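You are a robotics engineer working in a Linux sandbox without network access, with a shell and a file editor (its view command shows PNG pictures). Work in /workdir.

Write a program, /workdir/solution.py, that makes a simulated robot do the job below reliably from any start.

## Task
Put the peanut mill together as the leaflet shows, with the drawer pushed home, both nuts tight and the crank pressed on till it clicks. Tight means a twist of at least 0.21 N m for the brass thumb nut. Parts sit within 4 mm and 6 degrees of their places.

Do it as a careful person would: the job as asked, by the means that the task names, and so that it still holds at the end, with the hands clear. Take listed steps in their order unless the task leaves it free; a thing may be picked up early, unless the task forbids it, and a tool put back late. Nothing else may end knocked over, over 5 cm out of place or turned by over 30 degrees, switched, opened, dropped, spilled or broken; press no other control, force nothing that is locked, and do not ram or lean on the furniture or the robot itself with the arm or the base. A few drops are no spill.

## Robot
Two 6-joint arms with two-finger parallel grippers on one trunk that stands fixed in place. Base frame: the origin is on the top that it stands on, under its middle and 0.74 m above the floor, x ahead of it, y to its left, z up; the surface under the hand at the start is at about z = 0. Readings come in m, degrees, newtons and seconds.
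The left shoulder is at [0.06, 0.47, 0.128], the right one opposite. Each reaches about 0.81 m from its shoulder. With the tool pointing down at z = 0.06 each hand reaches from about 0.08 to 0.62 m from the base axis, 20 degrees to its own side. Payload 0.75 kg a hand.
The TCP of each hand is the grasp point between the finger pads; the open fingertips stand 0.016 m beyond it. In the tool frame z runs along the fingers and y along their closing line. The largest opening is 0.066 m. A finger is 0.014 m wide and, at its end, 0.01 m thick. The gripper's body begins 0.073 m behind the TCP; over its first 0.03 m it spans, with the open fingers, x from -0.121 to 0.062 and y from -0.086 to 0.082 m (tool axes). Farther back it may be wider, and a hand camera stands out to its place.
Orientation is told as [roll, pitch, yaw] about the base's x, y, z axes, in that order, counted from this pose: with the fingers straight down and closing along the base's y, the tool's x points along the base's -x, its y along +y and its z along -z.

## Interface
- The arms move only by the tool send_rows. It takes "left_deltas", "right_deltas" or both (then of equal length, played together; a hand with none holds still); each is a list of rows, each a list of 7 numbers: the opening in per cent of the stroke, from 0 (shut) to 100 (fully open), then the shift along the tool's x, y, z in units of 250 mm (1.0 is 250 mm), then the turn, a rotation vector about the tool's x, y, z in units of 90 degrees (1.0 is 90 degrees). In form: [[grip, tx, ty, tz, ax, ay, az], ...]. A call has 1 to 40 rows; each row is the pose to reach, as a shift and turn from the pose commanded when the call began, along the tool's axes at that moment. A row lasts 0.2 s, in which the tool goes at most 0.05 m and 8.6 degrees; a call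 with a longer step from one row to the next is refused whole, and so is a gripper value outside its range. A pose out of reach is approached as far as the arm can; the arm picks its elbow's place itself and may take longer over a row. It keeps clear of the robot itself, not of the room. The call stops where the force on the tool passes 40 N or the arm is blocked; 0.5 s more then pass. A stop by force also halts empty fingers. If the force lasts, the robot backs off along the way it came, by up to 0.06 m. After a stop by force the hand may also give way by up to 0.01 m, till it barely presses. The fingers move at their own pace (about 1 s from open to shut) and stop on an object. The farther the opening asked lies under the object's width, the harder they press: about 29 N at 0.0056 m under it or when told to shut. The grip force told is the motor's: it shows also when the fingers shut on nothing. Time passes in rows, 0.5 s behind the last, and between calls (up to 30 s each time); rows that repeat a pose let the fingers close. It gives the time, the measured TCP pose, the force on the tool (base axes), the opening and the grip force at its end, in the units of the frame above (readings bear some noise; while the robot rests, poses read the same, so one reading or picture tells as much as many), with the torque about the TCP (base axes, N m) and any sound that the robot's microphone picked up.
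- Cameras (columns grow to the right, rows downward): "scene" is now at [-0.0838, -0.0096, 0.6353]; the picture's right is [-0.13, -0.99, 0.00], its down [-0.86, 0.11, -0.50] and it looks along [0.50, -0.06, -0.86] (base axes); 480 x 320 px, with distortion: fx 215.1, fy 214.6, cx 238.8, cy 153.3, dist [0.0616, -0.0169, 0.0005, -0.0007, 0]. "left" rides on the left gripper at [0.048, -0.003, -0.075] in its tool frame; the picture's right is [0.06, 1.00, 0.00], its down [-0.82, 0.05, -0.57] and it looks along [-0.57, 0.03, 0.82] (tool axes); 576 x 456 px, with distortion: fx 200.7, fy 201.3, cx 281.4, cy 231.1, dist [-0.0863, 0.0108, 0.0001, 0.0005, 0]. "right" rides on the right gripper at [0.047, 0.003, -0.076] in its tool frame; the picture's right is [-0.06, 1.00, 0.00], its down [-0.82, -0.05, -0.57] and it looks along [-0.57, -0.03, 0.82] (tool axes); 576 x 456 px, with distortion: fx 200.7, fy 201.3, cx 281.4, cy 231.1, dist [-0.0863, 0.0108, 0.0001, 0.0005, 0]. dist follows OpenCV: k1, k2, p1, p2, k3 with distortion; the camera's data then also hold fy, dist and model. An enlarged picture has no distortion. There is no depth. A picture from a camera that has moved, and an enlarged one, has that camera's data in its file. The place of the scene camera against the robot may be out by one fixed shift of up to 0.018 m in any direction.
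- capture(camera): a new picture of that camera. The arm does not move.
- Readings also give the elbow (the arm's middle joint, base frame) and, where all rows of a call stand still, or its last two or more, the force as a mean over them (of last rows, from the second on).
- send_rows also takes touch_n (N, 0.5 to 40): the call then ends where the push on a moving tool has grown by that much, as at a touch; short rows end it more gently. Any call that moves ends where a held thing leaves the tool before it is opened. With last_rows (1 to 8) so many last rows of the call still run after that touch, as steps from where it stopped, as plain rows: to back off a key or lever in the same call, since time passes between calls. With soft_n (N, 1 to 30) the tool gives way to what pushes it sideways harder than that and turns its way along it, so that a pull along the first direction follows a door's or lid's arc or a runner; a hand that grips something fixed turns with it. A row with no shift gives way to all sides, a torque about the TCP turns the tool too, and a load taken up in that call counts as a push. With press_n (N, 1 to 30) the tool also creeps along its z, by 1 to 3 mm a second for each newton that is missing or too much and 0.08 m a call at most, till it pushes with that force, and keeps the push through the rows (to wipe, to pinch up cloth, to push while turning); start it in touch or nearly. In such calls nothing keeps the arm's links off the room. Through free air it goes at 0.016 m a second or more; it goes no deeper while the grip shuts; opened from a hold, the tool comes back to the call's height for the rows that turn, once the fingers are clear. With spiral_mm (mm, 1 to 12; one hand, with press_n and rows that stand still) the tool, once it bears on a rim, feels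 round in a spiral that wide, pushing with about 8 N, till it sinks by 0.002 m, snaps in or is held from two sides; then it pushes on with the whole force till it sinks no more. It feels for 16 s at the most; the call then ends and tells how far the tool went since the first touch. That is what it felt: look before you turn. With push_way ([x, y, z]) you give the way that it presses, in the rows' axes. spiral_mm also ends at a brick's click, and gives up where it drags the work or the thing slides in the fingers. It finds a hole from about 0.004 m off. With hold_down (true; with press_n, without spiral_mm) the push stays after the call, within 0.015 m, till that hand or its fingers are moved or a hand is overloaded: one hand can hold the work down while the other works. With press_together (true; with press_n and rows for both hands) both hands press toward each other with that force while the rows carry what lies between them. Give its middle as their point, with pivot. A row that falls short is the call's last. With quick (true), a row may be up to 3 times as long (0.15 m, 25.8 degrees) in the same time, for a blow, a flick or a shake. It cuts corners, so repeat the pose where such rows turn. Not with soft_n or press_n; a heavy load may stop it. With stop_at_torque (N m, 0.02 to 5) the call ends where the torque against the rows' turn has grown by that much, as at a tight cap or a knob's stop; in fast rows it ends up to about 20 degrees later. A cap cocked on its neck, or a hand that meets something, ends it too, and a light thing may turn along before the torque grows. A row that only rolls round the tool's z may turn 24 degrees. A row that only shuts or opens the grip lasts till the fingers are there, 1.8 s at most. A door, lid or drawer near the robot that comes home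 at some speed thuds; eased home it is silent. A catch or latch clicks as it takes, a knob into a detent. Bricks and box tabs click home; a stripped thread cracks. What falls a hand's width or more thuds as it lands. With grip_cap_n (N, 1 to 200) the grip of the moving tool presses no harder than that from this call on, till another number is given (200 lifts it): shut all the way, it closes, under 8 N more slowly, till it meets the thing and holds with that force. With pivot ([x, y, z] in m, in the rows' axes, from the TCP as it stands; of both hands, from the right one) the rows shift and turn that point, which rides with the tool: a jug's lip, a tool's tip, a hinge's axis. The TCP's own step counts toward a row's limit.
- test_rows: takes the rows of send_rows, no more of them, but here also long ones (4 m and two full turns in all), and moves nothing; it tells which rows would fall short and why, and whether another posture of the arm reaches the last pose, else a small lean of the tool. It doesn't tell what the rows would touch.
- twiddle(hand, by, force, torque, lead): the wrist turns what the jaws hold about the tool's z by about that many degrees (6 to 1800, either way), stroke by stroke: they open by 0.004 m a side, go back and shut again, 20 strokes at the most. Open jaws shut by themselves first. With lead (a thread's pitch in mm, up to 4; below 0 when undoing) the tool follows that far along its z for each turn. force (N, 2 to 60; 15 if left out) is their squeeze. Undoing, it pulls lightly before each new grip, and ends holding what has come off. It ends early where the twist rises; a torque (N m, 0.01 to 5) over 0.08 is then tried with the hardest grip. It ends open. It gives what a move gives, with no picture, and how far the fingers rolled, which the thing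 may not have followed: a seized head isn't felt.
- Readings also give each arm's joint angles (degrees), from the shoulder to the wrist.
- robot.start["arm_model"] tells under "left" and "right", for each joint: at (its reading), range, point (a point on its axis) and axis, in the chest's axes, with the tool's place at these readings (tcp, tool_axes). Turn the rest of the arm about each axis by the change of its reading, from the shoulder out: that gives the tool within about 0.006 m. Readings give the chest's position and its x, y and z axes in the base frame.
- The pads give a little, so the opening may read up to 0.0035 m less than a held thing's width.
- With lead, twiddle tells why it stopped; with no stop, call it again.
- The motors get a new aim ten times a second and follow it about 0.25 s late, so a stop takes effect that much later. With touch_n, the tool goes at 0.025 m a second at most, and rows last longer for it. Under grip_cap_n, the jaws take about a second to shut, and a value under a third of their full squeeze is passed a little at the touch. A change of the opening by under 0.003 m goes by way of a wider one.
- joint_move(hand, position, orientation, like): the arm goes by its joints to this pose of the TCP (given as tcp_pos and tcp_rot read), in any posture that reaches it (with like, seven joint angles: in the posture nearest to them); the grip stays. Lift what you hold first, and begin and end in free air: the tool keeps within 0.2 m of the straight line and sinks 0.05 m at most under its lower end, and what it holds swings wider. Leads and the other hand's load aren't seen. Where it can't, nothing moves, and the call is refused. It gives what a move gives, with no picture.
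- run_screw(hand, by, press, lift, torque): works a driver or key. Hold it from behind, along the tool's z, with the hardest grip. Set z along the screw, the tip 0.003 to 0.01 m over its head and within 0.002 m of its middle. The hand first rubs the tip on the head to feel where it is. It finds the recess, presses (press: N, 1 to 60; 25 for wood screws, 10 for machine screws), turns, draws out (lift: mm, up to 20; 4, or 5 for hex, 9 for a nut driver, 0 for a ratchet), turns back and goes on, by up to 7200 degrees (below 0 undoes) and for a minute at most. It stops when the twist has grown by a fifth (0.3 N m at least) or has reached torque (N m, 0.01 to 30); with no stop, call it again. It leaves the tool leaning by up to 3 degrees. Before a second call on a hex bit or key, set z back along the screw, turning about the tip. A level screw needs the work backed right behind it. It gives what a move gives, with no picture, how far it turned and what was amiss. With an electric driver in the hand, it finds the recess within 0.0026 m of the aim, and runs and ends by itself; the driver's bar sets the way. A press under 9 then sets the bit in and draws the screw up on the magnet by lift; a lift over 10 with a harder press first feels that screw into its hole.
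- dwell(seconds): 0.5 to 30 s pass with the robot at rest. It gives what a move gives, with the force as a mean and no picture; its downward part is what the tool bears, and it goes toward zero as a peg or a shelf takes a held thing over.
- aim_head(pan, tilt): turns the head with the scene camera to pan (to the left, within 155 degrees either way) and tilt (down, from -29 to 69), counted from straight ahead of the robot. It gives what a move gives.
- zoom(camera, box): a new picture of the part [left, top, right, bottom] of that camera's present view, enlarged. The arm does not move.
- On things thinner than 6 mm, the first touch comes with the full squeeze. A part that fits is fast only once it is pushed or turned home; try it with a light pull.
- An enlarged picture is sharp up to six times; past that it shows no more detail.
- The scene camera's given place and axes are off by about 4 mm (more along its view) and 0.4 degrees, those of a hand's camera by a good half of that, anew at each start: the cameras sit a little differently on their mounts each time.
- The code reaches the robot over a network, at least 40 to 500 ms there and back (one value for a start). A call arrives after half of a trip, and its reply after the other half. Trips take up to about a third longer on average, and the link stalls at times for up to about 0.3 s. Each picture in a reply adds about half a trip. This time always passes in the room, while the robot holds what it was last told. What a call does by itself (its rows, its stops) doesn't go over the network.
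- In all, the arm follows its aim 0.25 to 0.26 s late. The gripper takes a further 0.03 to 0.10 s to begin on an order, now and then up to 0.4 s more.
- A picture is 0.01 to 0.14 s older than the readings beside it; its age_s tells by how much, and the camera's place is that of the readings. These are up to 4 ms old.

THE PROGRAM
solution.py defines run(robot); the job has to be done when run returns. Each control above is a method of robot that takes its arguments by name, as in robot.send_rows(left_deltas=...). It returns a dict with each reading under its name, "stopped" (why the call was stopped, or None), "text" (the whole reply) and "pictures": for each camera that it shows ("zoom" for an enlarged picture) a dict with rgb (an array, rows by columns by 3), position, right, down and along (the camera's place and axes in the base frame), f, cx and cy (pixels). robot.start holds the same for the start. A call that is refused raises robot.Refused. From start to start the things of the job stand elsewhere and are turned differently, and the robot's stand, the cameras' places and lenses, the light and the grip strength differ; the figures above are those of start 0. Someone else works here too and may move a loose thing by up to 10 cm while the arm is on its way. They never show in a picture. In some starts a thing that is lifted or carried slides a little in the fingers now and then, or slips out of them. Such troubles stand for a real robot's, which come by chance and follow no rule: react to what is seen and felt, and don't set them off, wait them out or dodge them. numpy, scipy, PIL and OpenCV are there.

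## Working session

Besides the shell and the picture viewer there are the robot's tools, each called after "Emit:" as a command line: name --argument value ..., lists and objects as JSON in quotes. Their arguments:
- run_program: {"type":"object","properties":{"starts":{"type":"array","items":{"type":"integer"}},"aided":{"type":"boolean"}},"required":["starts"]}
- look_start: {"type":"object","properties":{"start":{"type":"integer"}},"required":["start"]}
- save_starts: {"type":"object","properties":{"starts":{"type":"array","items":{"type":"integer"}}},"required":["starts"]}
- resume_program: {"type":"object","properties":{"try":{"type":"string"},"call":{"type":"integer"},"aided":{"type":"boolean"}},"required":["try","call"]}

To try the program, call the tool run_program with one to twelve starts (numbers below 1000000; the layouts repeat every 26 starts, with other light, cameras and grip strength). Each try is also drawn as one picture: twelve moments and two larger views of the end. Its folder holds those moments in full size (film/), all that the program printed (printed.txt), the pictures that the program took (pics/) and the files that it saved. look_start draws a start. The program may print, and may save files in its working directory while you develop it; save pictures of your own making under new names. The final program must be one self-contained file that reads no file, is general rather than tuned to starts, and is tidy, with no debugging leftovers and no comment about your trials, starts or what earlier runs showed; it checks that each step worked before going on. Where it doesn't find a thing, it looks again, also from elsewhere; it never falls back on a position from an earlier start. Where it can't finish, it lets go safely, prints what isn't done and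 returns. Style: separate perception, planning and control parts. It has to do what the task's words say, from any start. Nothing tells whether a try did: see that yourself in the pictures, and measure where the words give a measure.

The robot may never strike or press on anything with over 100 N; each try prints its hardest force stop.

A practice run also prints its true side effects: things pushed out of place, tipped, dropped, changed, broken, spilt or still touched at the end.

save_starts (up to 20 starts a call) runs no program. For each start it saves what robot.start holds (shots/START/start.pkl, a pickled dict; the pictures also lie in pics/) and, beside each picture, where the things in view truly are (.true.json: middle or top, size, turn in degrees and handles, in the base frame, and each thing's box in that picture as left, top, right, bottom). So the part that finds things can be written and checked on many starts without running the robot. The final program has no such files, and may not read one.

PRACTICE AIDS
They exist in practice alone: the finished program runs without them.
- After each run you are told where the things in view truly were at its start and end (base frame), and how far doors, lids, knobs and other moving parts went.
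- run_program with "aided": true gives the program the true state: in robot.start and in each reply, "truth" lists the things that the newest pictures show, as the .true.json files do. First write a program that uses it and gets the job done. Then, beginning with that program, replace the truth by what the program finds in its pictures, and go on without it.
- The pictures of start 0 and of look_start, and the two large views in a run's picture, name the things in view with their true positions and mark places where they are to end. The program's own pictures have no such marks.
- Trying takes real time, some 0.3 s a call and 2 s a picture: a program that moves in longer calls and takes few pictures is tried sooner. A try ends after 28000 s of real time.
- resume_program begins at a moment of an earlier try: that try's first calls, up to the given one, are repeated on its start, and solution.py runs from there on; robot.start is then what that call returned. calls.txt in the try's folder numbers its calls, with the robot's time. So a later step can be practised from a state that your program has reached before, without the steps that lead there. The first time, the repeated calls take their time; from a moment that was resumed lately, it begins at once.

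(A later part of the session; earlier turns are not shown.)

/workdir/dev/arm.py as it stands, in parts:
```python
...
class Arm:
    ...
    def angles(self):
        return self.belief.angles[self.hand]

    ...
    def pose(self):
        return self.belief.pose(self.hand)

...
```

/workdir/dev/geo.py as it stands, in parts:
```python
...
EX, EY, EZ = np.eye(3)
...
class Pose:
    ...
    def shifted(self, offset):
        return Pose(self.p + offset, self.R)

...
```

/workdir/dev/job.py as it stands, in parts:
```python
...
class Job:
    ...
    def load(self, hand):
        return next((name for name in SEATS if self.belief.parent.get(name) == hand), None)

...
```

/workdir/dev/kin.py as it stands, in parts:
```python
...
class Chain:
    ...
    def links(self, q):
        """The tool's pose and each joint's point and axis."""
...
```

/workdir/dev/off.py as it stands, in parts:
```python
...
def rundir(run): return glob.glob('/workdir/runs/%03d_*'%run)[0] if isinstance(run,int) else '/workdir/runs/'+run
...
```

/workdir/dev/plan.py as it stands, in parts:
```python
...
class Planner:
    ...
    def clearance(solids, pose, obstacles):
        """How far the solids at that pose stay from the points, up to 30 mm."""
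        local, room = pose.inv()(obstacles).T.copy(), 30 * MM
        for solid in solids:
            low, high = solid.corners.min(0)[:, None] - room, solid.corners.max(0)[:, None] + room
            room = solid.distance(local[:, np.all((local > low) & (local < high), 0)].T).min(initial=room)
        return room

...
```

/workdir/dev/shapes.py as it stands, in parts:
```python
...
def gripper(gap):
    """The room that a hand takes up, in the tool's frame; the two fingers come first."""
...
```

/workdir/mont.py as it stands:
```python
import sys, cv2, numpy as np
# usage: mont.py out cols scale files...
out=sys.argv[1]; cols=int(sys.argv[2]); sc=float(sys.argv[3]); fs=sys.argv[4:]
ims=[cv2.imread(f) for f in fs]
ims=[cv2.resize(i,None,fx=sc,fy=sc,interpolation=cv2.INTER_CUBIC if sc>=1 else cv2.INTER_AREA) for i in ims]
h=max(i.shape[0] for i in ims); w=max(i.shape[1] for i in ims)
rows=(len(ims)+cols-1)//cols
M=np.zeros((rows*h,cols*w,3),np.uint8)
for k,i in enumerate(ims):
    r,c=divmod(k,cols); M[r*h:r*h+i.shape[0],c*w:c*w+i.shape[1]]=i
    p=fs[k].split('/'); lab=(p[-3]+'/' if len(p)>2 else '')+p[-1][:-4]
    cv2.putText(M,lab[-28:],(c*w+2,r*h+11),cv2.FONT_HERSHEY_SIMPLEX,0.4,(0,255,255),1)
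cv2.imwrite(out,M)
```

Emit:
run_program --starts '[2,7,8]' --aided true

```text
start 2: the program ran to its end; ended at 348 s after 86 calls; force stops 1, the hardest at 50 N; side effects: none; picture: runs/034_start2/film.png
truly, at the start (base frame, m): peanut mill body middle [0.244, 0.037, 0.063], turned -99.0 degrees; mill drawer middle [0.15, 0.311, 0.027], turned -86.0 degrees; grinding ring middle [0.052, -0.17, 0.015], turned -90.0 degrees; grinding spindle middle [0.15, -0.32, 0.063], turned -90.0 degrees; mill hopper middle [0.25, -0.23, 0.032], turned -90.0 degrees; hopper cover middle [0.15, -0.2, 0.017], turned -90.0 degrees; brass thumb nut middle [0.031, 0.335, 0.013], turned -86.0 degrees; brass thumb nut middle [0.036, 0.271, 0.013], turned -86.0 degrees; mill crank middle [0.06, -0.287, 0.031], turned -90.0 degrees; finished pastry roll middle [0.465, 0.44, 0.014], turned -87.0 degrees; small brown tray middle [0.495, 0.44, 0.011], turned -90.0 degrees; finished pastry roll middle [0.523, 0.44, 0.014], turned -94.0 degrees; large pastry sheet middle [0.444, -0.42, 0.016]; blue pastry board middle [0.48, -0.42, 0.008], turned -90.0 degrees; mill parts tray middle [0.15, -0.24, 0.017], turned -90.0 degrees; drawer tray middle [0.118, 0.308, 0.007], turned -86.0 degrees
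truly, at the end (base frame, m): peanut mill body middle [0.244, 0.037, 0.063], turned -99.0 degrees; mill drawer middle [0.15, 0.311, 0.027], turned -86.0 degrees; grinding ring middle [0.052, -0.17, 0.015], turned -90.0 degrees; grinding spindle middle [0.334, -0.357, 0.019], turned 144.0 degrees; mill hopper middle [0.25, -0.23, 0.032], turned -90.0 degrees; hopper cover middle [0.15, -0.2, 0.017], turned -90.0 degrees; brass thumb nut middle [0.031, 0.335, 0.013], turned -86.0 degrees; brass thumb nut middle [0.042, 0.26, 0.013], turned -55.0 degrees; mill crank middle [0.061, -0.287, 0.031], turned -89.0 degrees; large pastry sheet middle [0.443, -0.42, 0.016]; finished pastry roll middle [0.465, 0.44, 0.014], turned -87.0 degrees; blue pastry board middle [0.48, -0.42, 0.008], turned -90.0 degrees; mill parts tray middle [0.15, -0.24, 0.017], turned -90.0 degrees; small brown tray middle [0.495, 0.44, 0.011], turned -90.0 degrees; drawer tray middle [0.118, 0.308, 0.007], turned -86.0 degrees; finished pastry roll middle [0.523, 0.44, 0.014], turned -94.0 degrees

start 7: the program ran to its end; ended at 630 s after 168 calls; force stops 0; side effects: none; picture: runs/034_start7/film.png
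truly, at the start (base frame, m): peanut mill body middle [0.238, 0.037, 0.063], turned -100.0 degrees; mill drawer middle [0.261, 0.286, 0.027], turned -95.0 degrees; grinding ring middle [0.052, -0.17, 0.015], turned -90.0 degrees; grinding spindle middle [0.15, -0.32, 0.063], turned -90.0 degrees; mill hopper middle [0.25, -0.23, 0.032], turned -90.0 degrees; hopper cover middle [0.15, -0.2, 0.017], turned -90.0 degrees; brass thumb nut middle [0.148, 0.329, 0.013], turned -95.0 degrees; brass thumb nut middle [0.142, 0.265, 0.013], turned -95.0 degrees; mill crank middle [0.06, -0.287, 0.031], turned -90.0 degrees; peanut mill leaflet middle [0.514, -0.015, 0.133], turned -94.0 degrees; large pastry sheet middle [0.444, -0.42, 0.016]; mill parts tray middle [0.15, -0.24, 0.017], turned -90.0 degrees; blue pastry board middle [0.48, -0.42, 0.008], turned -90.0 degrees; drawer tray middle [0.229, 0.289, 0.007], turned -95.0 degrees
truly, at the end (base frame, m): peanut mill body middle [0.238, 0.037, 0.063], turned -100.0 degrees; mill drawer middle [0.261, 0.286, 0.027], turned -95.0 degrees; grinding ring middle [0.052, -0.17, 0.015], turned -90.0 degrees; grinding spindle middle [0.1, 0.002, 0.059], turned 13.0 degrees; mill hopper middle [0.25, -0.23, 0.032], turned -90.0 degrees; hopper cover middle [0.15, -0.2, 0.017], turned -90.0 degrees; brass thumb nut middle [0.129, 0.321, 0.018], turned -93.0 degrees; brass thumb nut middle [0.115, 0.28, 0.013], turned -78.0 degrees; mill crank middle [0.06, -0.287, 0.031], turned -90.0 degrees; drawer tray middle [0.229, 0.289, 0.007], turned -95.0 degrees; large pastry sheet middle [0.444, -0.42, 0.016]; finished pastry roll middle [0.464, 0.44, 0.014], turned -87.0 degrees; blue pastry board middle [0.48, -0.42, 0.008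], turned -90.0 degrees; mill parts tray middle [0.15, -0.24, 0.017], turned -90.0 degrees; small brown tray middle [0.495, 0.44, 0.011], turned -90.0 degrees; finished pastry roll middle [0.522, 0.44, 0.014], turned -94.0 degrees

start 8: the program ran to its end; ended at 430 s after 101 calls; force stops 0; side effects: none; picture: runs/034_start8/film.png
truly, at the start (base frame, m): peanut mill body middle [0.241, 0.064, 0.063], turned -96.0 degrees; mill drawer middle [0.128, 0.303, 0.027], turned -88.0 degrees; grinding ring middle [0.07, -0.163, 0.015], turned -85.0 degrees; grinding spindle middle [0.18, -0.304, 0.063], turned -85.0 degrees; mill hopper middle [0.272, -0.206, 0.032], turned -85.0 degrees; hopper cover middle [0.17, -0.184, 0.017], turned -85.0 degrees; brass thumb nut middle [0.01, 0.33, 0.013], turned -88.0 degrees; brass thumb nut middle [0.012, 0.266, 0.013], turned -88.0 degrees; mill crank middle [0.087, -0.279, 0.031], turned -85.0 degrees; peanut mill leaflet middle [0.513, 0.001, 0.133], turned -92.0 degrees; mill parts tray middle [0.173, -0.224, 0.017], turned -85.0 degrees; large pastry sheet middle [0.444, -0.42, 0.016]; blue pastry board middle [0.48, -0.42, 0.008], turned -90.0 degrees; drawer tray middle [0.096, 0.302, 0.007], turned -88.0 degrees
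truly, at the end (base frame, m): peanut mill body middle [0.241, 0.064, 0.063], turned -96.0 degrees; mill drawer middle [0.128, 0.303, 0.027], turned -88.0 degrees; grinding ring middle [0.069, -0.163, 0.015], turned -85.0 degrees; grinding spindle middle [0.123, -0.229, 0.016], turned -164.0 degrees; mill hopper middle [0.272, -0.206, 0.032], turned -85.0 degrees; hopper cover middle [0.17, -0.184, 0.017], turned -85.0 degrees; brass thumb nut middle [0.014, 0.325, 0.013], turned -99.0 degrees; brass thumb nut middle [0.013, 0.265, 0.013], turned -87.0 degrees; mill crank middle [0.087, -0.279, 0.031], turned -85.0 degrees; large pastry sheet middle [0.444, -0.42, 0.016]; finished pastry roll middle [0.465, 0.44, 0.014], turned -87.0 degrees; mill parts tray middle [0.173, -0.224, 0.017], turned -85.0 degrees; blue pastry board middle [0.48, -0.42, 0.008], turned -90.0 degrees; small brown tray middle [0.495, 0.44, 0.011], turned -90.0 degrees; finished pastry roll middle [0.523, 0.44, 0.014], turned -94.0 degrees; drawer tray middle [0.096, 0.302, 0.007], turned -88.0 degrees
```

```bash
cd /workdir; for d in $(ls -d runs/*_start* | sort | tail -3); do echo $d; grep -a "DROP\|apart\|righting\|!!!\|Error" $d/log.txt | cut -c1-200; done
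```

```text
runs/034_start2
[22 86s] DROP spindle [([84.0, -257.0, 30.0], 81)]
[28 133s]  apart spindle [  84. -259.   21.] 0.94/81 0.94/82 0.93/83 0.88/85 0.66/101 0.65/102 0.61/102 0.52/106 0.50/14 0.45/17 0.44/95 0.41/126 0.41/89 0.37/120 0.33/87 0.33/128
[29 133s]  righting right [ 97.  -1. 134. -15.  65. -31.] [ 86.  11. 132.  14. -23. -10.] [110.1  -0.4   0. ] [ 0.   0.  83.4]
[38 176s] !!! trouble in lift : the spindle is not in the fingers
[38 176s] !!! trouble in retrieve : the spindle is not in the fingers
[39 176s] DROP trouble spindle the spindle is not in the fingers [([79.0, -263.0, 31.0], 79)]
[53 218s] !!! trouble in lift : the near nut is not in the fingers
[54 218s] DROP trouble near nut the near nut is not in the fingers [([31.0, 335.0, 13.0], 0), ([36.0, 271.0, 13.0], 0)]
[75 274s] DROP far nut [([31.0, 335.0, 13.0], 0), ([42.0, 260.0, 13.0], 0)]
[83 323s]  apart far nut [ 42. 263.  13.] 0.76/0 0.58/169 0.50/100 0.50/95 0.49/83 0.45/83 0.45/94 0.44/83 0.44/87 0.44/85 0.39/83 0.39/102 0.38/96 0.38/79 0.35/81 0.31/88
[83 323s] DROP believed [ 42. 260.   9.] 0
[86 348s] DROP after [([31.0, 335.0, 13.0], 0), ([42.0, 260.0, 13.0], 0)]
runs/034_start7
[22 85s] DROP spindle [([244.0, -317.0, 19.0], 91)]
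[35 154s]  apart spindle [ 240. -316.   21.] 0.92/92 0.92/92 0.91/92 0.90/93 0.89/93 0.88/92 0.62/92 0.60/94 0.60/83 0.58/81 0.58/79 0.54/71 0.49/83 0.35/126 0.32/93 0.31/94
[36 154s]  righting right [ 27.   4. 131.  15.  64.  30.] [ 89.  16. 137.  12. -43.  -6.] [99.9 -0.5  0. ] [ 0.   0.  79.8]
[59 269s]  apart spindle [ 222. -166.   21.] 0.40/37 0.28/90 0.20/22
[62 277s]  apart spindle [  79. -308.   21.] 0.64/100 0.50/5
[63 277s]  righting right [ 90.   4. 137.   0.  71.   0.] [ 89.  15. 136.  12. -41.  -6.] [99.9 -0.5  0. ] [ 0.  0. 80.]
[71 305s] !!! trouble in lift : the spindle is not in the fingers
[71 305s] !!! trouble in retrieve : the spindle is not in the fingers
[72 305s] DROP trouble spindle the spindle is not in the fingers [([100.0, 2.0, 59.0], 0)]
[93 361s] DROP near nut [([128.0, 308.0, 18.0], 90), ([142.0, 265.0, 13.0], 0)]
[111 432s]  apart near nut [130. 308.  18.] 0.74/92 0.70/91 0.55/87 0.50/87 0.37/88 0.34/90 0.32/84 0.31/88 0.28/89 0.24/89 0.22/2 0.21/91 0.20/89 0.17/178 0.11/92 0.10/91
[112 432s]  righting left [ 95. -21. 158. -31.  47. -70.] [ 88.  18. 131.  16. -25. -10.] [99.5  3.   2.3] [ 10.1  12.2 -80.5]
[123 473s] !!! trouble in lift : the near nut is not in the fingers
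[123 473s] !!! trouble in retrieve : the near nut is not in the fingers
[124 473s] DROP trouble near nut the near nut is not in the fingers [([128.0, 308.0, 18.0], 90), ([142.0, 265.0, 13.0], 0)]
[146 536s] DROP far nut [([129.0, 321.0, 18.0], 90), ([115.0, 280.0, 13.0], 0)]
[164 598s]  apart far nut [130. 320.  18.] 0.81/90 0.68/91 0.56/88 0.54/92 0.31/89 0.29/91 0.26/92 0.25/5 0.25/177 0.23/89 0.23/89 0.22/89 0.17/90 0.17/94 0.13/90 0.04/89
[165 598s] !!! trouble in retrieve : the far nut has fallen where it cannot be taken
[166 598s] DROP trouble far nut the far nut has fallen where it cannot be taken [([129.0, 321.0, 18.0], 90), ([115.0, 280.0, 13.0], 0)]
runs/034_start8
[22 82s] DROP spindle [([123.0, -229.0, 16.0], 94)]
[28 128s]  apart spindle [ 118. -200.   21.] 0.53/130 0.50/94 0.48/137 0.48/87 0.47/144 0.44/100 0.42/91 0.35/79 0.33/3
[31 142s]  apart spindle [  87. -211.   62.] 0.50/130 0.47/80 0.45/82 0.31/5
[34 151s]  apart spindle [ 120. -268.   21.] 0.29/90 0.23/93
[43 202s]  apart spindle [114. 368.  21.] 0.26/93 0.24/93 0.10/92
[46 210s]  apart spindle [184. 368.  21.] 0.25/87 0.21/90
[49 220s]  apart spindle [214. -58.  63.] 0.34/22
[49 220s] !!! trouble in inspect : the spindle is not to be seen
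[49 220s] !!! trouble in retrieve : the spindle is not to be seen
[50 220s] DROP trouble spindle the spindle is not to be seen [([123.0, -229.0, 16.0], 94)]
[67 267s] DROP near nut [([10.0, 330.0, 13.0], 0), ([13.0, 265.0, 13.0], 0)]
[73 302s]  apart near nut [ 13. 266.  14.] 0.59/1 0.54/98 0.50/171 0.41/80 0.41/100 0.41/86 0.40/78 0.40/101 0.39/79 0.39/90 0.37/100 0.36/80 0.35/96 0.34/86 0.30/91 0.29/86
[76 325s] !!! trouble in inspect : the near nut is not to be seen
[76 325s] !!! trouble in retrieve : the near nut is not to be seen
[77 325s] DROP trouble near nut the near nut is not to be seen [([10.0, 330.0, 13.0], 0), ([13.0, 265.0, 13.0], 0)]
[92 373s] DROP far nut [([14.0, 325.0, 13.0], 0), ([13.0, 265.0, 13.0], 0)]
[98 406s]  apart far nut [ 13. 266.  13.] 0.64/1 0.54/174 0.43/84 0.42/94 0.41/100 0.41/80 0.40/75 0.39/89 0.39/81 0.37/99 0.37/78 0.37/94 0.36/93 0.36/80 0.35/98 0.26/101
[98 406s] DROP believed [ 13. 266.  11.] 1
[101 430s] DROP after [([14.0, 325.0, 13.0], 0), ([13.0, 265.0, 13.0], 0)]
```

```bash
cd /workdir; ./lg 034_start2 28 54 180 | grep -av "body OK\|checkpoint"; ./lg 034_start7 112 123 180 | grep -av "body OK\|checkpoint"
```

```text
[28 133s] see right spindle OK 0.96/132 moved [-0.1 -0.1 0.2] [-0.1 -0.1 -0.1] in mill [-72.2 -348.7 20.4] [-98.2 33.4 117.4]
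[28 133s] apart spindle [84 -259 21] 0.94/81 0.94/82 0.93/83 0.88/85 0.66/101 0.65/102 0.61/102 0.52/106 0.50/14 0.45/17 0.44/95 0.41/126 0.41/89 0.37/120 0.33/87 0.33/128
[29 133s] righting right [97 -1 134 -15 65 -31] [86 11 132 14 -23 -10] [110.1 -0.4 0] [0 0 83.4]
[29 133s] --- lift ['right', 'spindle']
[30 163s] move r 100.1 to [67 -239 97] err [2.8 1.2 -2] [-0.3 0.1 -0.7] F [1 -4 -1] gap 35.6
[31 164s] move r 16.3 to [67 -239 79] err [0.3 -1.1 0.3] [-0.1 -0.1 -0.1] F [-1 1 1] gap 35.6
[32 164s] see right spindle OK 0.83/129 moved [-0.4 -0.3 -0.8] [0.3 0.2 0.2] in mill [-72.4 -349 19.8] [-97.9 33.1 117.7]
[33 168s] move r 18.2 to [72 -244 62] err [-0.1 0.5 0.8] [0 -0.2 0.1] F [0 2 2] gap 35.6
[34 168s] see right spindle OK 0.86/129 moved [0 0 -0.1] [0 0 0] in mill [-72.4 -349 19.6] [-97.9 33.1 117.8]
[35 171s] move r 27.6 to [79 -251 37] err [-1.2 0.8 4] [0.1 -0.4 -0.1] F [-2 1 12] gap 36.1
[36 173s] move r 4.2 to [79 -251 37] err [-1 1.1 3.6] [0.1 0 0.5] F [-4 -1 27] gap 36.8
[37 175s] move r 3.9 to [79 -251 37] err [-0.9 1.2 3.6] [0.1 0 0.5] F [-5 -2 30] gap 36.8
[38 176s] send_rows {} stops so far: 1, the hardest at 50 N / stopped in row 1 (right hand): the force on the tool passed its limit at 50 N (the readings are from after the stop); 
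[38 176s] grip r 0 gap 30.5 force 0.1
[38 176s] !!! trouble in lift : the spindle is not in the fingers
[38 176s] !!! trouble in retrieve : the spindle is not in the fingers
[39 176s] DROP trouble spindle the spindle is not in the fingers [([79.0, -263.0, 31.0], 79)]
[39 176s] --- clear_away []
[40 184s] send_rows {} stops so far: 1, the hardest at 50 N 
[40 184s] move r 330.0 to [300 -360 258] err [-1.3 4.5 3.9] [1 0.6 0.8] F [-3 -1 -5] gap 17.3
[41 186s] send_rows {} stops so far: 1, the hardest at 50 N 
[41 186s] move r 22.4 to [300 -360 240] err [-0.1 -0.5 -0.3] [0.1 -0.2 -0] F [5 2 1] gap 17.3
[42 191s] send_rows {} stops so far: 1, the hardest at 50 N 
[42 191s] move l 316.4 to [226 95 208] err [2.8 0.5 -9.6] [1.7 -0.4 0.1] F [-2 5 -2] gap 66.2
[43 192s] send_rows {} stops so far: 1, the hardest at 50 N 
[43 192s] move l 8.9 to [226 95 190] err [0.9 0.6 1.1] [0.1 0 -0.1] F [2 -6 2] gap 66.2
[44 192s] see left left OK 0.96/84 moved [1.1 1.1 -1.2] [0 -0.1 -0.1]
[44 192s] --- lift ['left', 'near nut']
[45 202s] send_rows {} stops so far: 1, the hardest at 50 N 
[45 202s] move l 324.6 to [29 338 91] err [0.2 1.3 -1.5] [0 0.1 0.3] F [0 -4 0] gap 47.8
[46 204s] send_rows {} stops so far: 1, the hardest at 50 N 
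[46 204s] move l 16.5 to [29 338 73] err [-0.1 -0.4 -0.1] [-0.1 0 -0.5] F [-2 0 2] gap 47.8
[47 204s] see left near nut OK 0.47/86 0.60/85 moved [3.3 -0.6 -0.8] [0.1 0 0] in mill [-264.9 260.1 3.3] [0 0 9]
[48 208s] send_rows {} stops so far: 1, the hardest at 50 N 
[48 208s] move l 18.8 to [32 337 55] err [0.8 -1.9 0.1] [0.3 0 0.2] F [-1 0 2] gap 47.8
[49 208s] see left near nut OK 0.66/85 0.63/85 moved [0 0.1 -0.6] [0.1 0 -0] in mill [-265.1 259.9 3] [0 0 9]
[50 213s] send_rows {} left hand out of reach, approached as far as the arm can: row 5 (row 5: the arm would meet the robot's body; short by 0.006 m and 0.0 degrees) / stops so far
[50 213s] move l 27.5 to [32 337 27] err [1.3 -0.6 15.7] [0.1 0 0.4] F [0 -1 2] gap 47.8
[51 214s] send_rows {} left hand out of reach, approached as far as the arm can: row 2 (row 2: the arm would meet the robot's body; short by 0.005 m and 0.0 degrees) / stops so far
[51 214s] move l 15.8 to [32 337 27] err [1.4 -0.4 15.6] [0.2 0 0.4] F [1 0 2] gap 47.8
[52 216s] send_rows {} left hand out of reach, approached as far as the arm can: row 2 (row 2: the arm would meet the robot's body; short by 0.006 m and 0.0 degrees) / stops so far
[52 216s] move l 15.7 to [32 337 27] err [1.8 -0.2 14.7] [0.1 -0.5 0.5] F [1 -1 1] gap 47.8
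[53 218s] send_rows {} stops so far: 1, the hardest at 50 N 
[53 218s] grip l 0 gap 0.0 force 15.2
[53 218s] !!! trouble in lift : the near nut is not in the fingers
[54 218s] DROP trouble near nut the near nut is not in the fingers [([31.0, 335.0, 13.0], 0), ([36.0, 271.0, 13.0], 0)]
[54 218s] --- clear_away []
[112 432s] righting left [95 -21 158 -31 47 -70] [88 18 131 16 -25 -10] [99.5 3 2.3] [10.1 12.2 -80.5]
[112 432s] --- lift ['left', 'near nut']
[113 459s] move l 113.8 to [103 309 85] err [1.2 -1.4 -0.3] [-0.1 -0.8 0.1] F [0 -1 3] gap 45.6
[114 460s] move l 17.8 to [103 309 67] err [0.6 -0.2 0.7] [0 -0.2 -0] F [0 0 3] gap 45.6
[115 460s] see left near nut OK 0.81/83 moved [-4.1 -1.2 -0] [-0.3 0.7 -0.3] in mill [-158.9 248.9 17.8] [127.9 3.5 -125.6]
[116 463s] send_rows {} left hand out of reach, approached as far as the arm can: row 3 (row 3: the arm would meet the robot's body; short by 0.003 m and 0.0 degrees) 
[116 463s] move l 17.1 to [107 310 50] err [-1.8 -1.1 10.2] [0.4 -0.7 0.2] F [-2 0 3] gap 45.6
[117 464s] send_rows {} left hand out of reach, approached as far as the arm can: row 2 (row 2: the arm would meet the robot's body; short by 0.007 m and 1.0 degrees) 
[117 464s] move l 10.4 to [107 310 50] err [-1.6 -0.9 10] [0.5 -0.7 0.2] F [-2 0 2] gap 45.6
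[118 466s] send_rows {} left hand out of reach, approached as far as the arm can: row 2 (row 2: the arm would meet the robot's body; short by 0.007 m and 1.0 degrees) 
[118 466s] move l 10.2 to [107 310 50] err [-1.5 -0.6 9.8] [0.5 -0.7 0.2] F [-1 0 2] gap 45.6
[119 466s] see left near nut OK 0.83/74 moved [0.1 -0.1 -0.1] [0 0.2 0] in mill [-158.8 248.8 17.7] [127.7 3.5 -125.7]
[120 468s] send_rows {} left hand out of reach, approached as far as the arm can: row 2 (row 2: the arm would meet the robot's body; short by 0.004 m and 0.0 degrees) 
[120 468s] move l 37.1 to [117 309 25] err [-11.5 1.3 33.7] [0.5 -0.8 0.2] F [-2 -4 1] gap 45.6
[121 469s] send_rows {} left hand out of reach, approached as far as the arm can: row 2 (row 2: the arm would meet the robot's body; short by 0.003 m and 0.0 degrees) 
[121 469s] move l 35.6 to [117 309 25] err [-10.8 1.2 33.5] [0.4 -0.7 0.3] F [-2 -2 0] gap 45.6
[122 471s] send_rows {} left hand out of reach, approached as far as the arm can: row 2 (row 2: the arm would meet the robot's body; short by 0.004 m and 1.0 degrees) 
[122 471s] move l 35.2 to [117 309 25] err [-10.7 1.4 33.4] [0.4 -0.7 0.2] F [-2 -2 0] gap 45.6
[123 473s] grip l 0 gap 0.0 force 14.3
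[123 473s] !!! trouble in lift : the near nut is not in the fingers
[123 473s] !!! trouble in retrieve : the near nut is not in the fingers
```

```bash
cd /workdir; ls runs/034_start2/v0[2-5]*.jpg runs/034_start7/v1[1-2]*.jpg | tr '\n' ' '; python3 mont.py /tmp/m.png 3 0.75 runs/034_start2/v0{28,33,35,48,50}.jpg runs/034_start7/v{111,118,120,062}.jpg
```

```text
runs/034_start2/v023.jpg runs/034_start2/v024.jpg runs/034_start2/v028.jpg runs/034_start2/v032.jpg runs/034_start2/v034.jpg runs/034_start2/v044.jpg runs/034_start2/v047.jpg runs/034_start2/v049.jpg runs/034_start7/v111.jpg runs/034_start7/v115.jpg runs/034_start7/v119.jpg [ WARN:0@0.049] global loadsave.cpp:275 findDecoder imread_('runs/034_start2/v033.jpg'): can't open/read file: check file path/integrity
[ WARN:0@0.050] global loadsave.cpp:275 findDecoder imread_('runs/034_start2/v035.jpg'): can't open/read file: check file path/integrity
[ WARN:0@0.050] global loadsave.cpp:275 findDecoder imread_('runs/034_start2/v048.jpg'): can't open/read file: check file path/integrity
[ WARN:0@0.050] global loadsave.cpp:275 findDecoder imread_('runs/034_start2/v050.jpg'): can't open/read file: check file path/integrity
[ WARN:0@0.075] global loadsave.cpp:275 findDecoder imread_('runs/034_start7/v118.jpg'): can't open/read file: check file path/integrity
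[ WARN:0@0.075] global loadsave.cpp:275 findDecoder imread_('runs/034_start7/v120.jpg'): can't open/read file: check file path/integrity
Traceback (most recent call last):
  File "/workdir/mont.py", line 5, in <module>
    ims=[cv2.resize(i,None,fx=sc,fy=sc,interpolation=cv2.INTER_CUBIC if sc>=1 else cv2.INTER_AREA) for i in ims]
         ~~~~~~~~~~^^^^^^^^^^^^^^^^^^^^^^^^^^^^^^^^^^^^^^^^^^^^^^^^^^^^^^^^^^^^^^^^^^^^^^^^^^^^^^^
cv2.error: OpenCV(4.12.0) /io/opencv/modules/imgproc/src/resize.cpp:4208: error: (-215:Assertion failed) !ssize.empty() in function 'resize'
```

```bash
cd /workdir; grep -al "meet the robot\|out of reach, appr" runs/0[2-3]*/log.txt; cat > /tmp/p3.py <<'E'
import sys; sys.path.insert(0,"/workdir/dev"); from off import *
for run,ck in (('034_start2',None),('034_start7',None)):
    cks=sorted(int(os.path.basename(f)[2:-4]) for f in glob.glob(rundir(run)+'/ck*.bin')); print(cks)
for run,call in (('034_start2',49),('034_start7',119)):
    job,view=load(run,call); T=job.belief.pose('left'); 
    if call==49: T=T.shifted(-.012*EZ)
    print(p6(T),np.degrees(job.belief.angles['left']).round(),'x',T.R[:,0],[round(1000*job.planner.clearance([s],T,job.planner.fixtures)) for s in gripper(.048)])
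    print((job.link.chains['left'].links(job.belief.angles['left'])[1]*1000).round())
E
python3 /tmp/p3.py; python3 mont.py /tmp/m.png 3 0.75 runs/034_start2/v0{28,34,47,49}.jpg runs/034_start7/v{111,115,062}.jpg runs/034_start8/v098.jpg; grep -a "test_rows" -r runs/*/calls.txt | head -3
```

```text
runs/034_start2/log.txt
runs/034_start7/log.txt
[4, 24, 41, 79, 86]
[4, 31, 75, 107, 160, 168]
[ 34.  335.4  42.4] [-142.4 -109.8   -0.4] [101. -34. 155.  -1.  59.  -6.] x [0.25 0.97 0.01] [15, 17, 30, 21, 30, 30, 30]
[[ 60. 470.  80.]
 [ 60. 470. 128.]
 [ 82. 584. 411.]
 [ 49. 416. 308.]
 [ 33. 332. 256.]
 [ 34. 332. 151.]]
[104.5 307.9  60.1] [175.5 -11.9  34.3] [100. -28. 154. -22.  59. -71.] x [ 0.92 -0.13  0.38] [30, 30, 15, 30, 30, 30, 30]
[[ 60. 470.  80.]
 [ 60. 470. 128.]
 [ 75. 557. 421.]
 [ 47. 397. 304.]
 [ 33. 317. 246.]
 [ 66. 316. 147.]]
runs/005_start0/calls.txt:28 38.3 s test_rows
runs/005_start0/calls.txt:29 38.7 s test_rows
runs/005_start0/calls.txt:30 39.1 s test_rows
```

View /tmp/m.png

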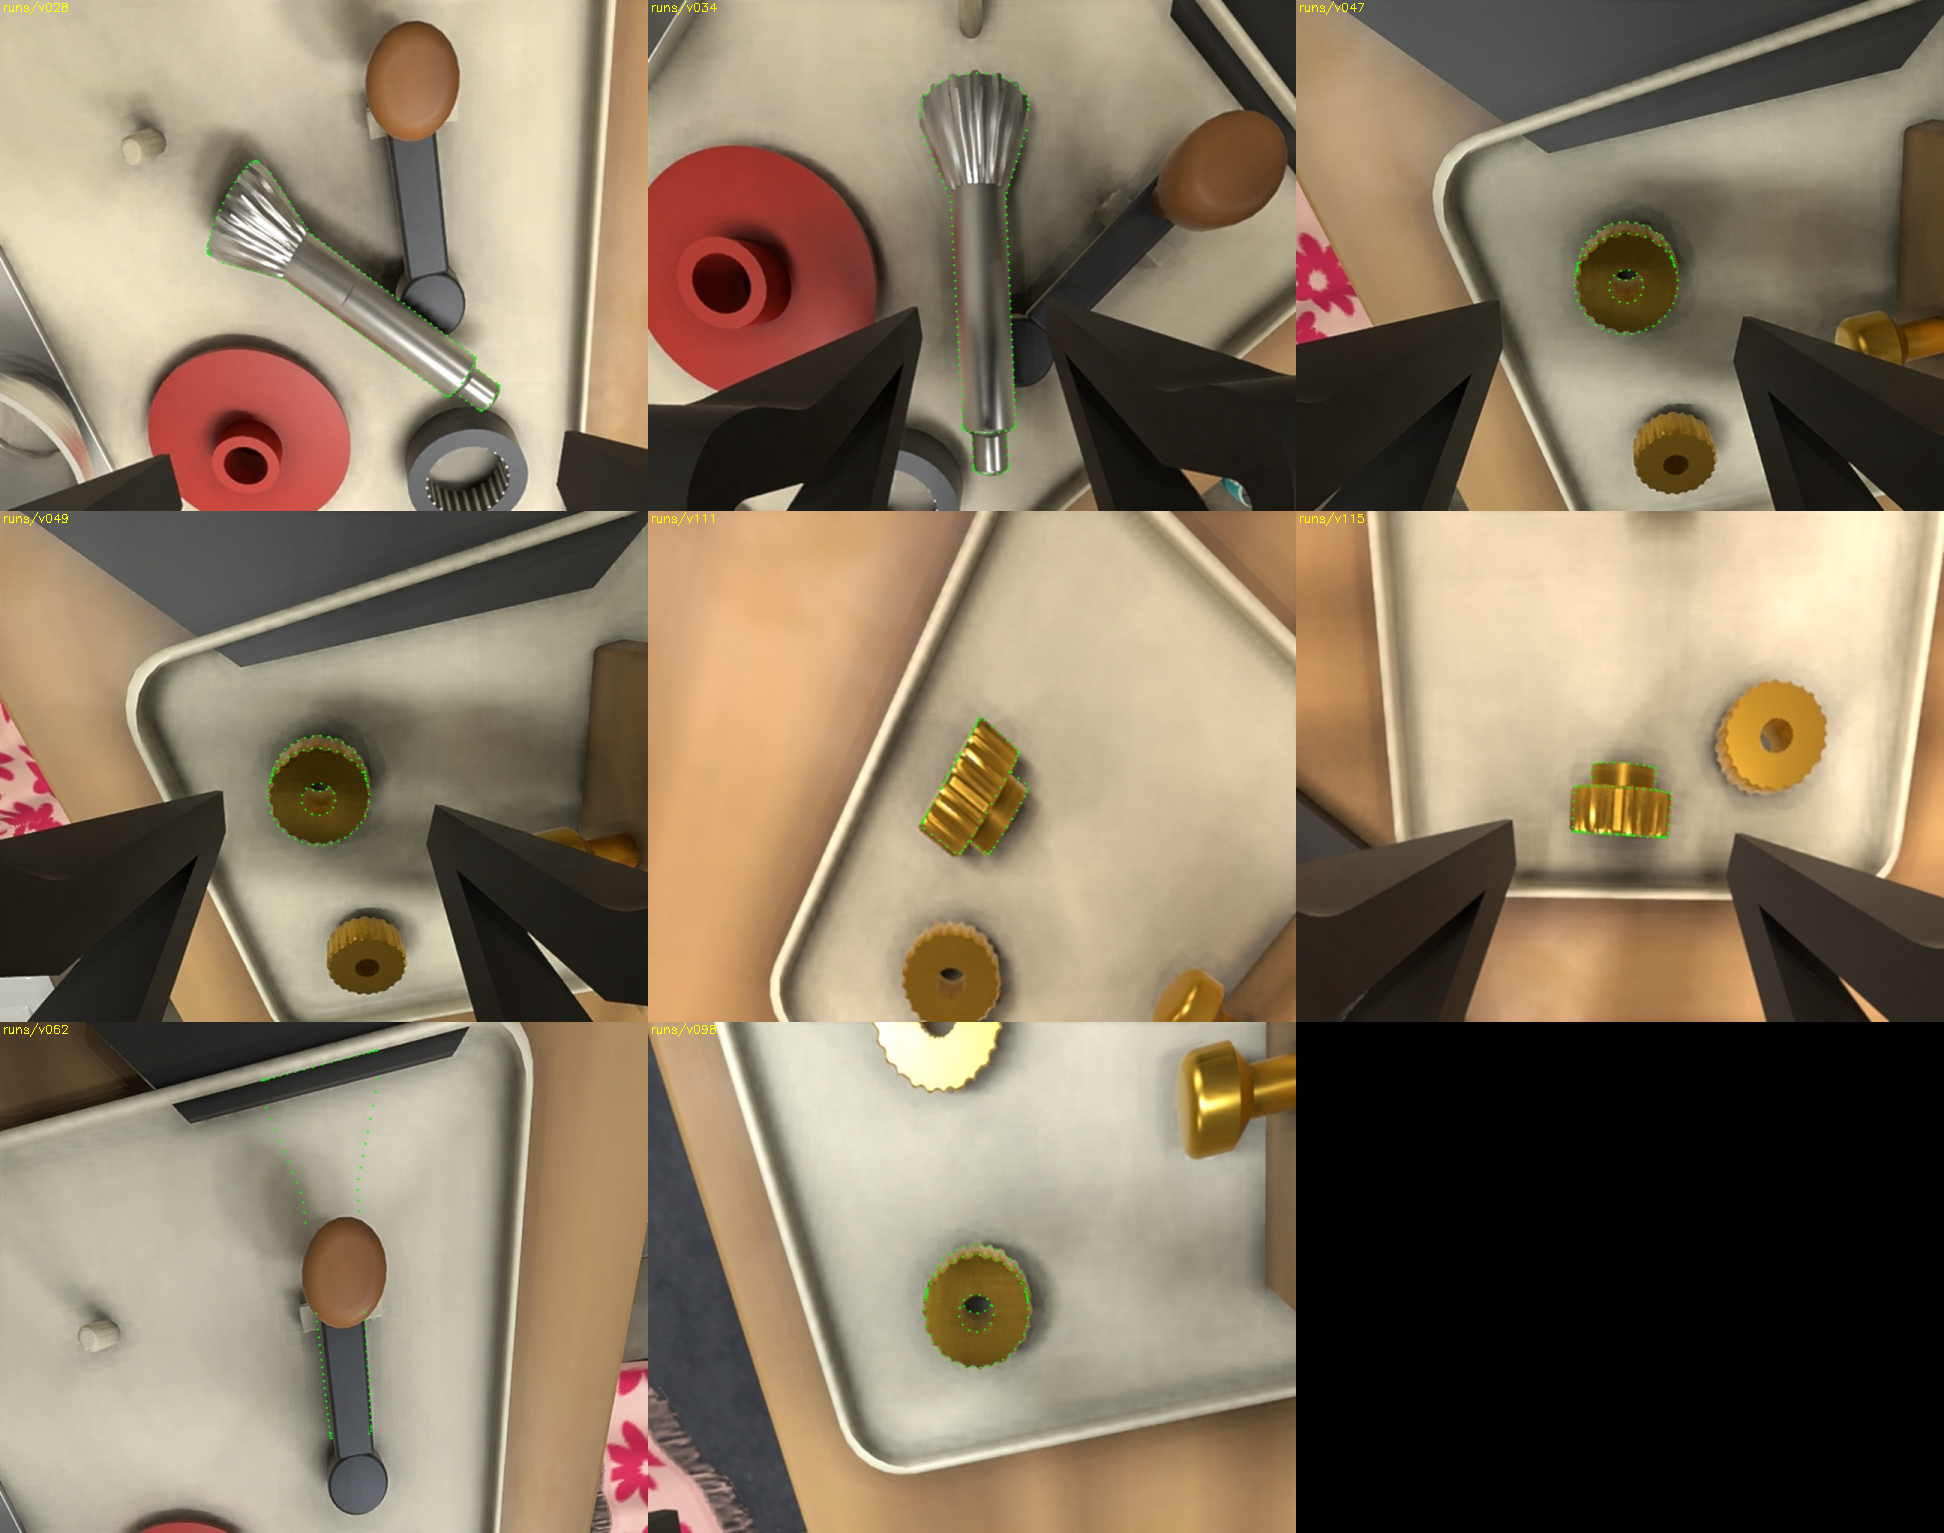

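```bash
cd /workdir; ls; ls dev; wc -l dev/*.py; cat dev/build.py
```

```text
dev
dev_bak1
dev_bak2
dev_bak3
dev_bak4
lg
mont.py
pics
runs
shots
solution.py
start0
arm.py
base0.py
belief.py
build.py
bundle.py
cal_body.py
cal_dr.py
cal_fing.py
cal_parts.py
calib.py
devtail.py
dry.py
dv.py
edges.py
fake.py
geo.py
head.py
job.py
kin.py
link.py
mat.py
off.py
parts.py
plan.py
search.py
shapes.py
sight.py
solids.py
sub.py
t_search.py
   173 dev/arm.py
    36 dev/base0.py
   100 dev/belief.py
    13 dev/build.py
    42 dev/bundle.py
    27 dev/cal_body.py
    34 dev/cal_dr.py
    47 dev/cal_fing.py
    42 dev/cal_parts.py
    43 dev/calib.py
   135 dev/devtail.py
    62 dev/dry.py
    56 dev/dv.py
   252 dev/edges.py
    15 dev/fake.py
    80 dev/geo.py
    21 dev/head.py
   462 dev/job.py
    58 dev/kin.py
    35 dev/link.py
    49 dev/mat.py
    35 dev/off.py
   131 dev/parts.py
   188 dev/plan.py
   111 dev/search.py
    88 dev/shapes.py
   122 dev/sight.py
   143 dev/solids.py
     2 dev/sub.py
    15 dev/t_search.py
  2617 total
"""build.py [final | dev] [trial file] [checkpoint file]"""
import sys,base64,os
sys.argv[2:]=[a if a=='-' else os.path.abspath(a) for a in sys.argv[2:]]; os.chdir('/workdir/dev')
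mods='head geo mat solids shapes edges search belief sight kin plan parts link arm job'.split()
src='\n\n'.join(open(m+'.py').read().rstrip('\n')+'\n' for m in mods)
if sys.argv[1]=='dev':
    DEV=dict(trace='survey inspect retrieve calibrate lift release fit_drawer push_drawer_home stack check_seated fit_nut hand_over press_crank screw recover put_down fit_crank clear_away'.split(),
             marks='calibrate fit_drawer push_drawer_home stack fit_nut hand_over fit_crank screw recover retrieve'.split(),dq=os.environ.get('DQ'),nuts=os.environ.get('NUTS'))
    if len(sys.argv)>2 and sys.argv[2]!='-': src+='\n\n'+open(sys.argv[2]).read()
    if len(sys.argv)>3: DEV['state']=base64.b64encode(open(sys.argv[3],'rb').read()).decode()
    src+='\nDEV=%r\n'%DEV+open('devtail.py').read()
open('/workdir/solution.py','w').write(src)
compile(src,'solution.py','exec'); print('built',len(src.split('\n')),'lines')
```

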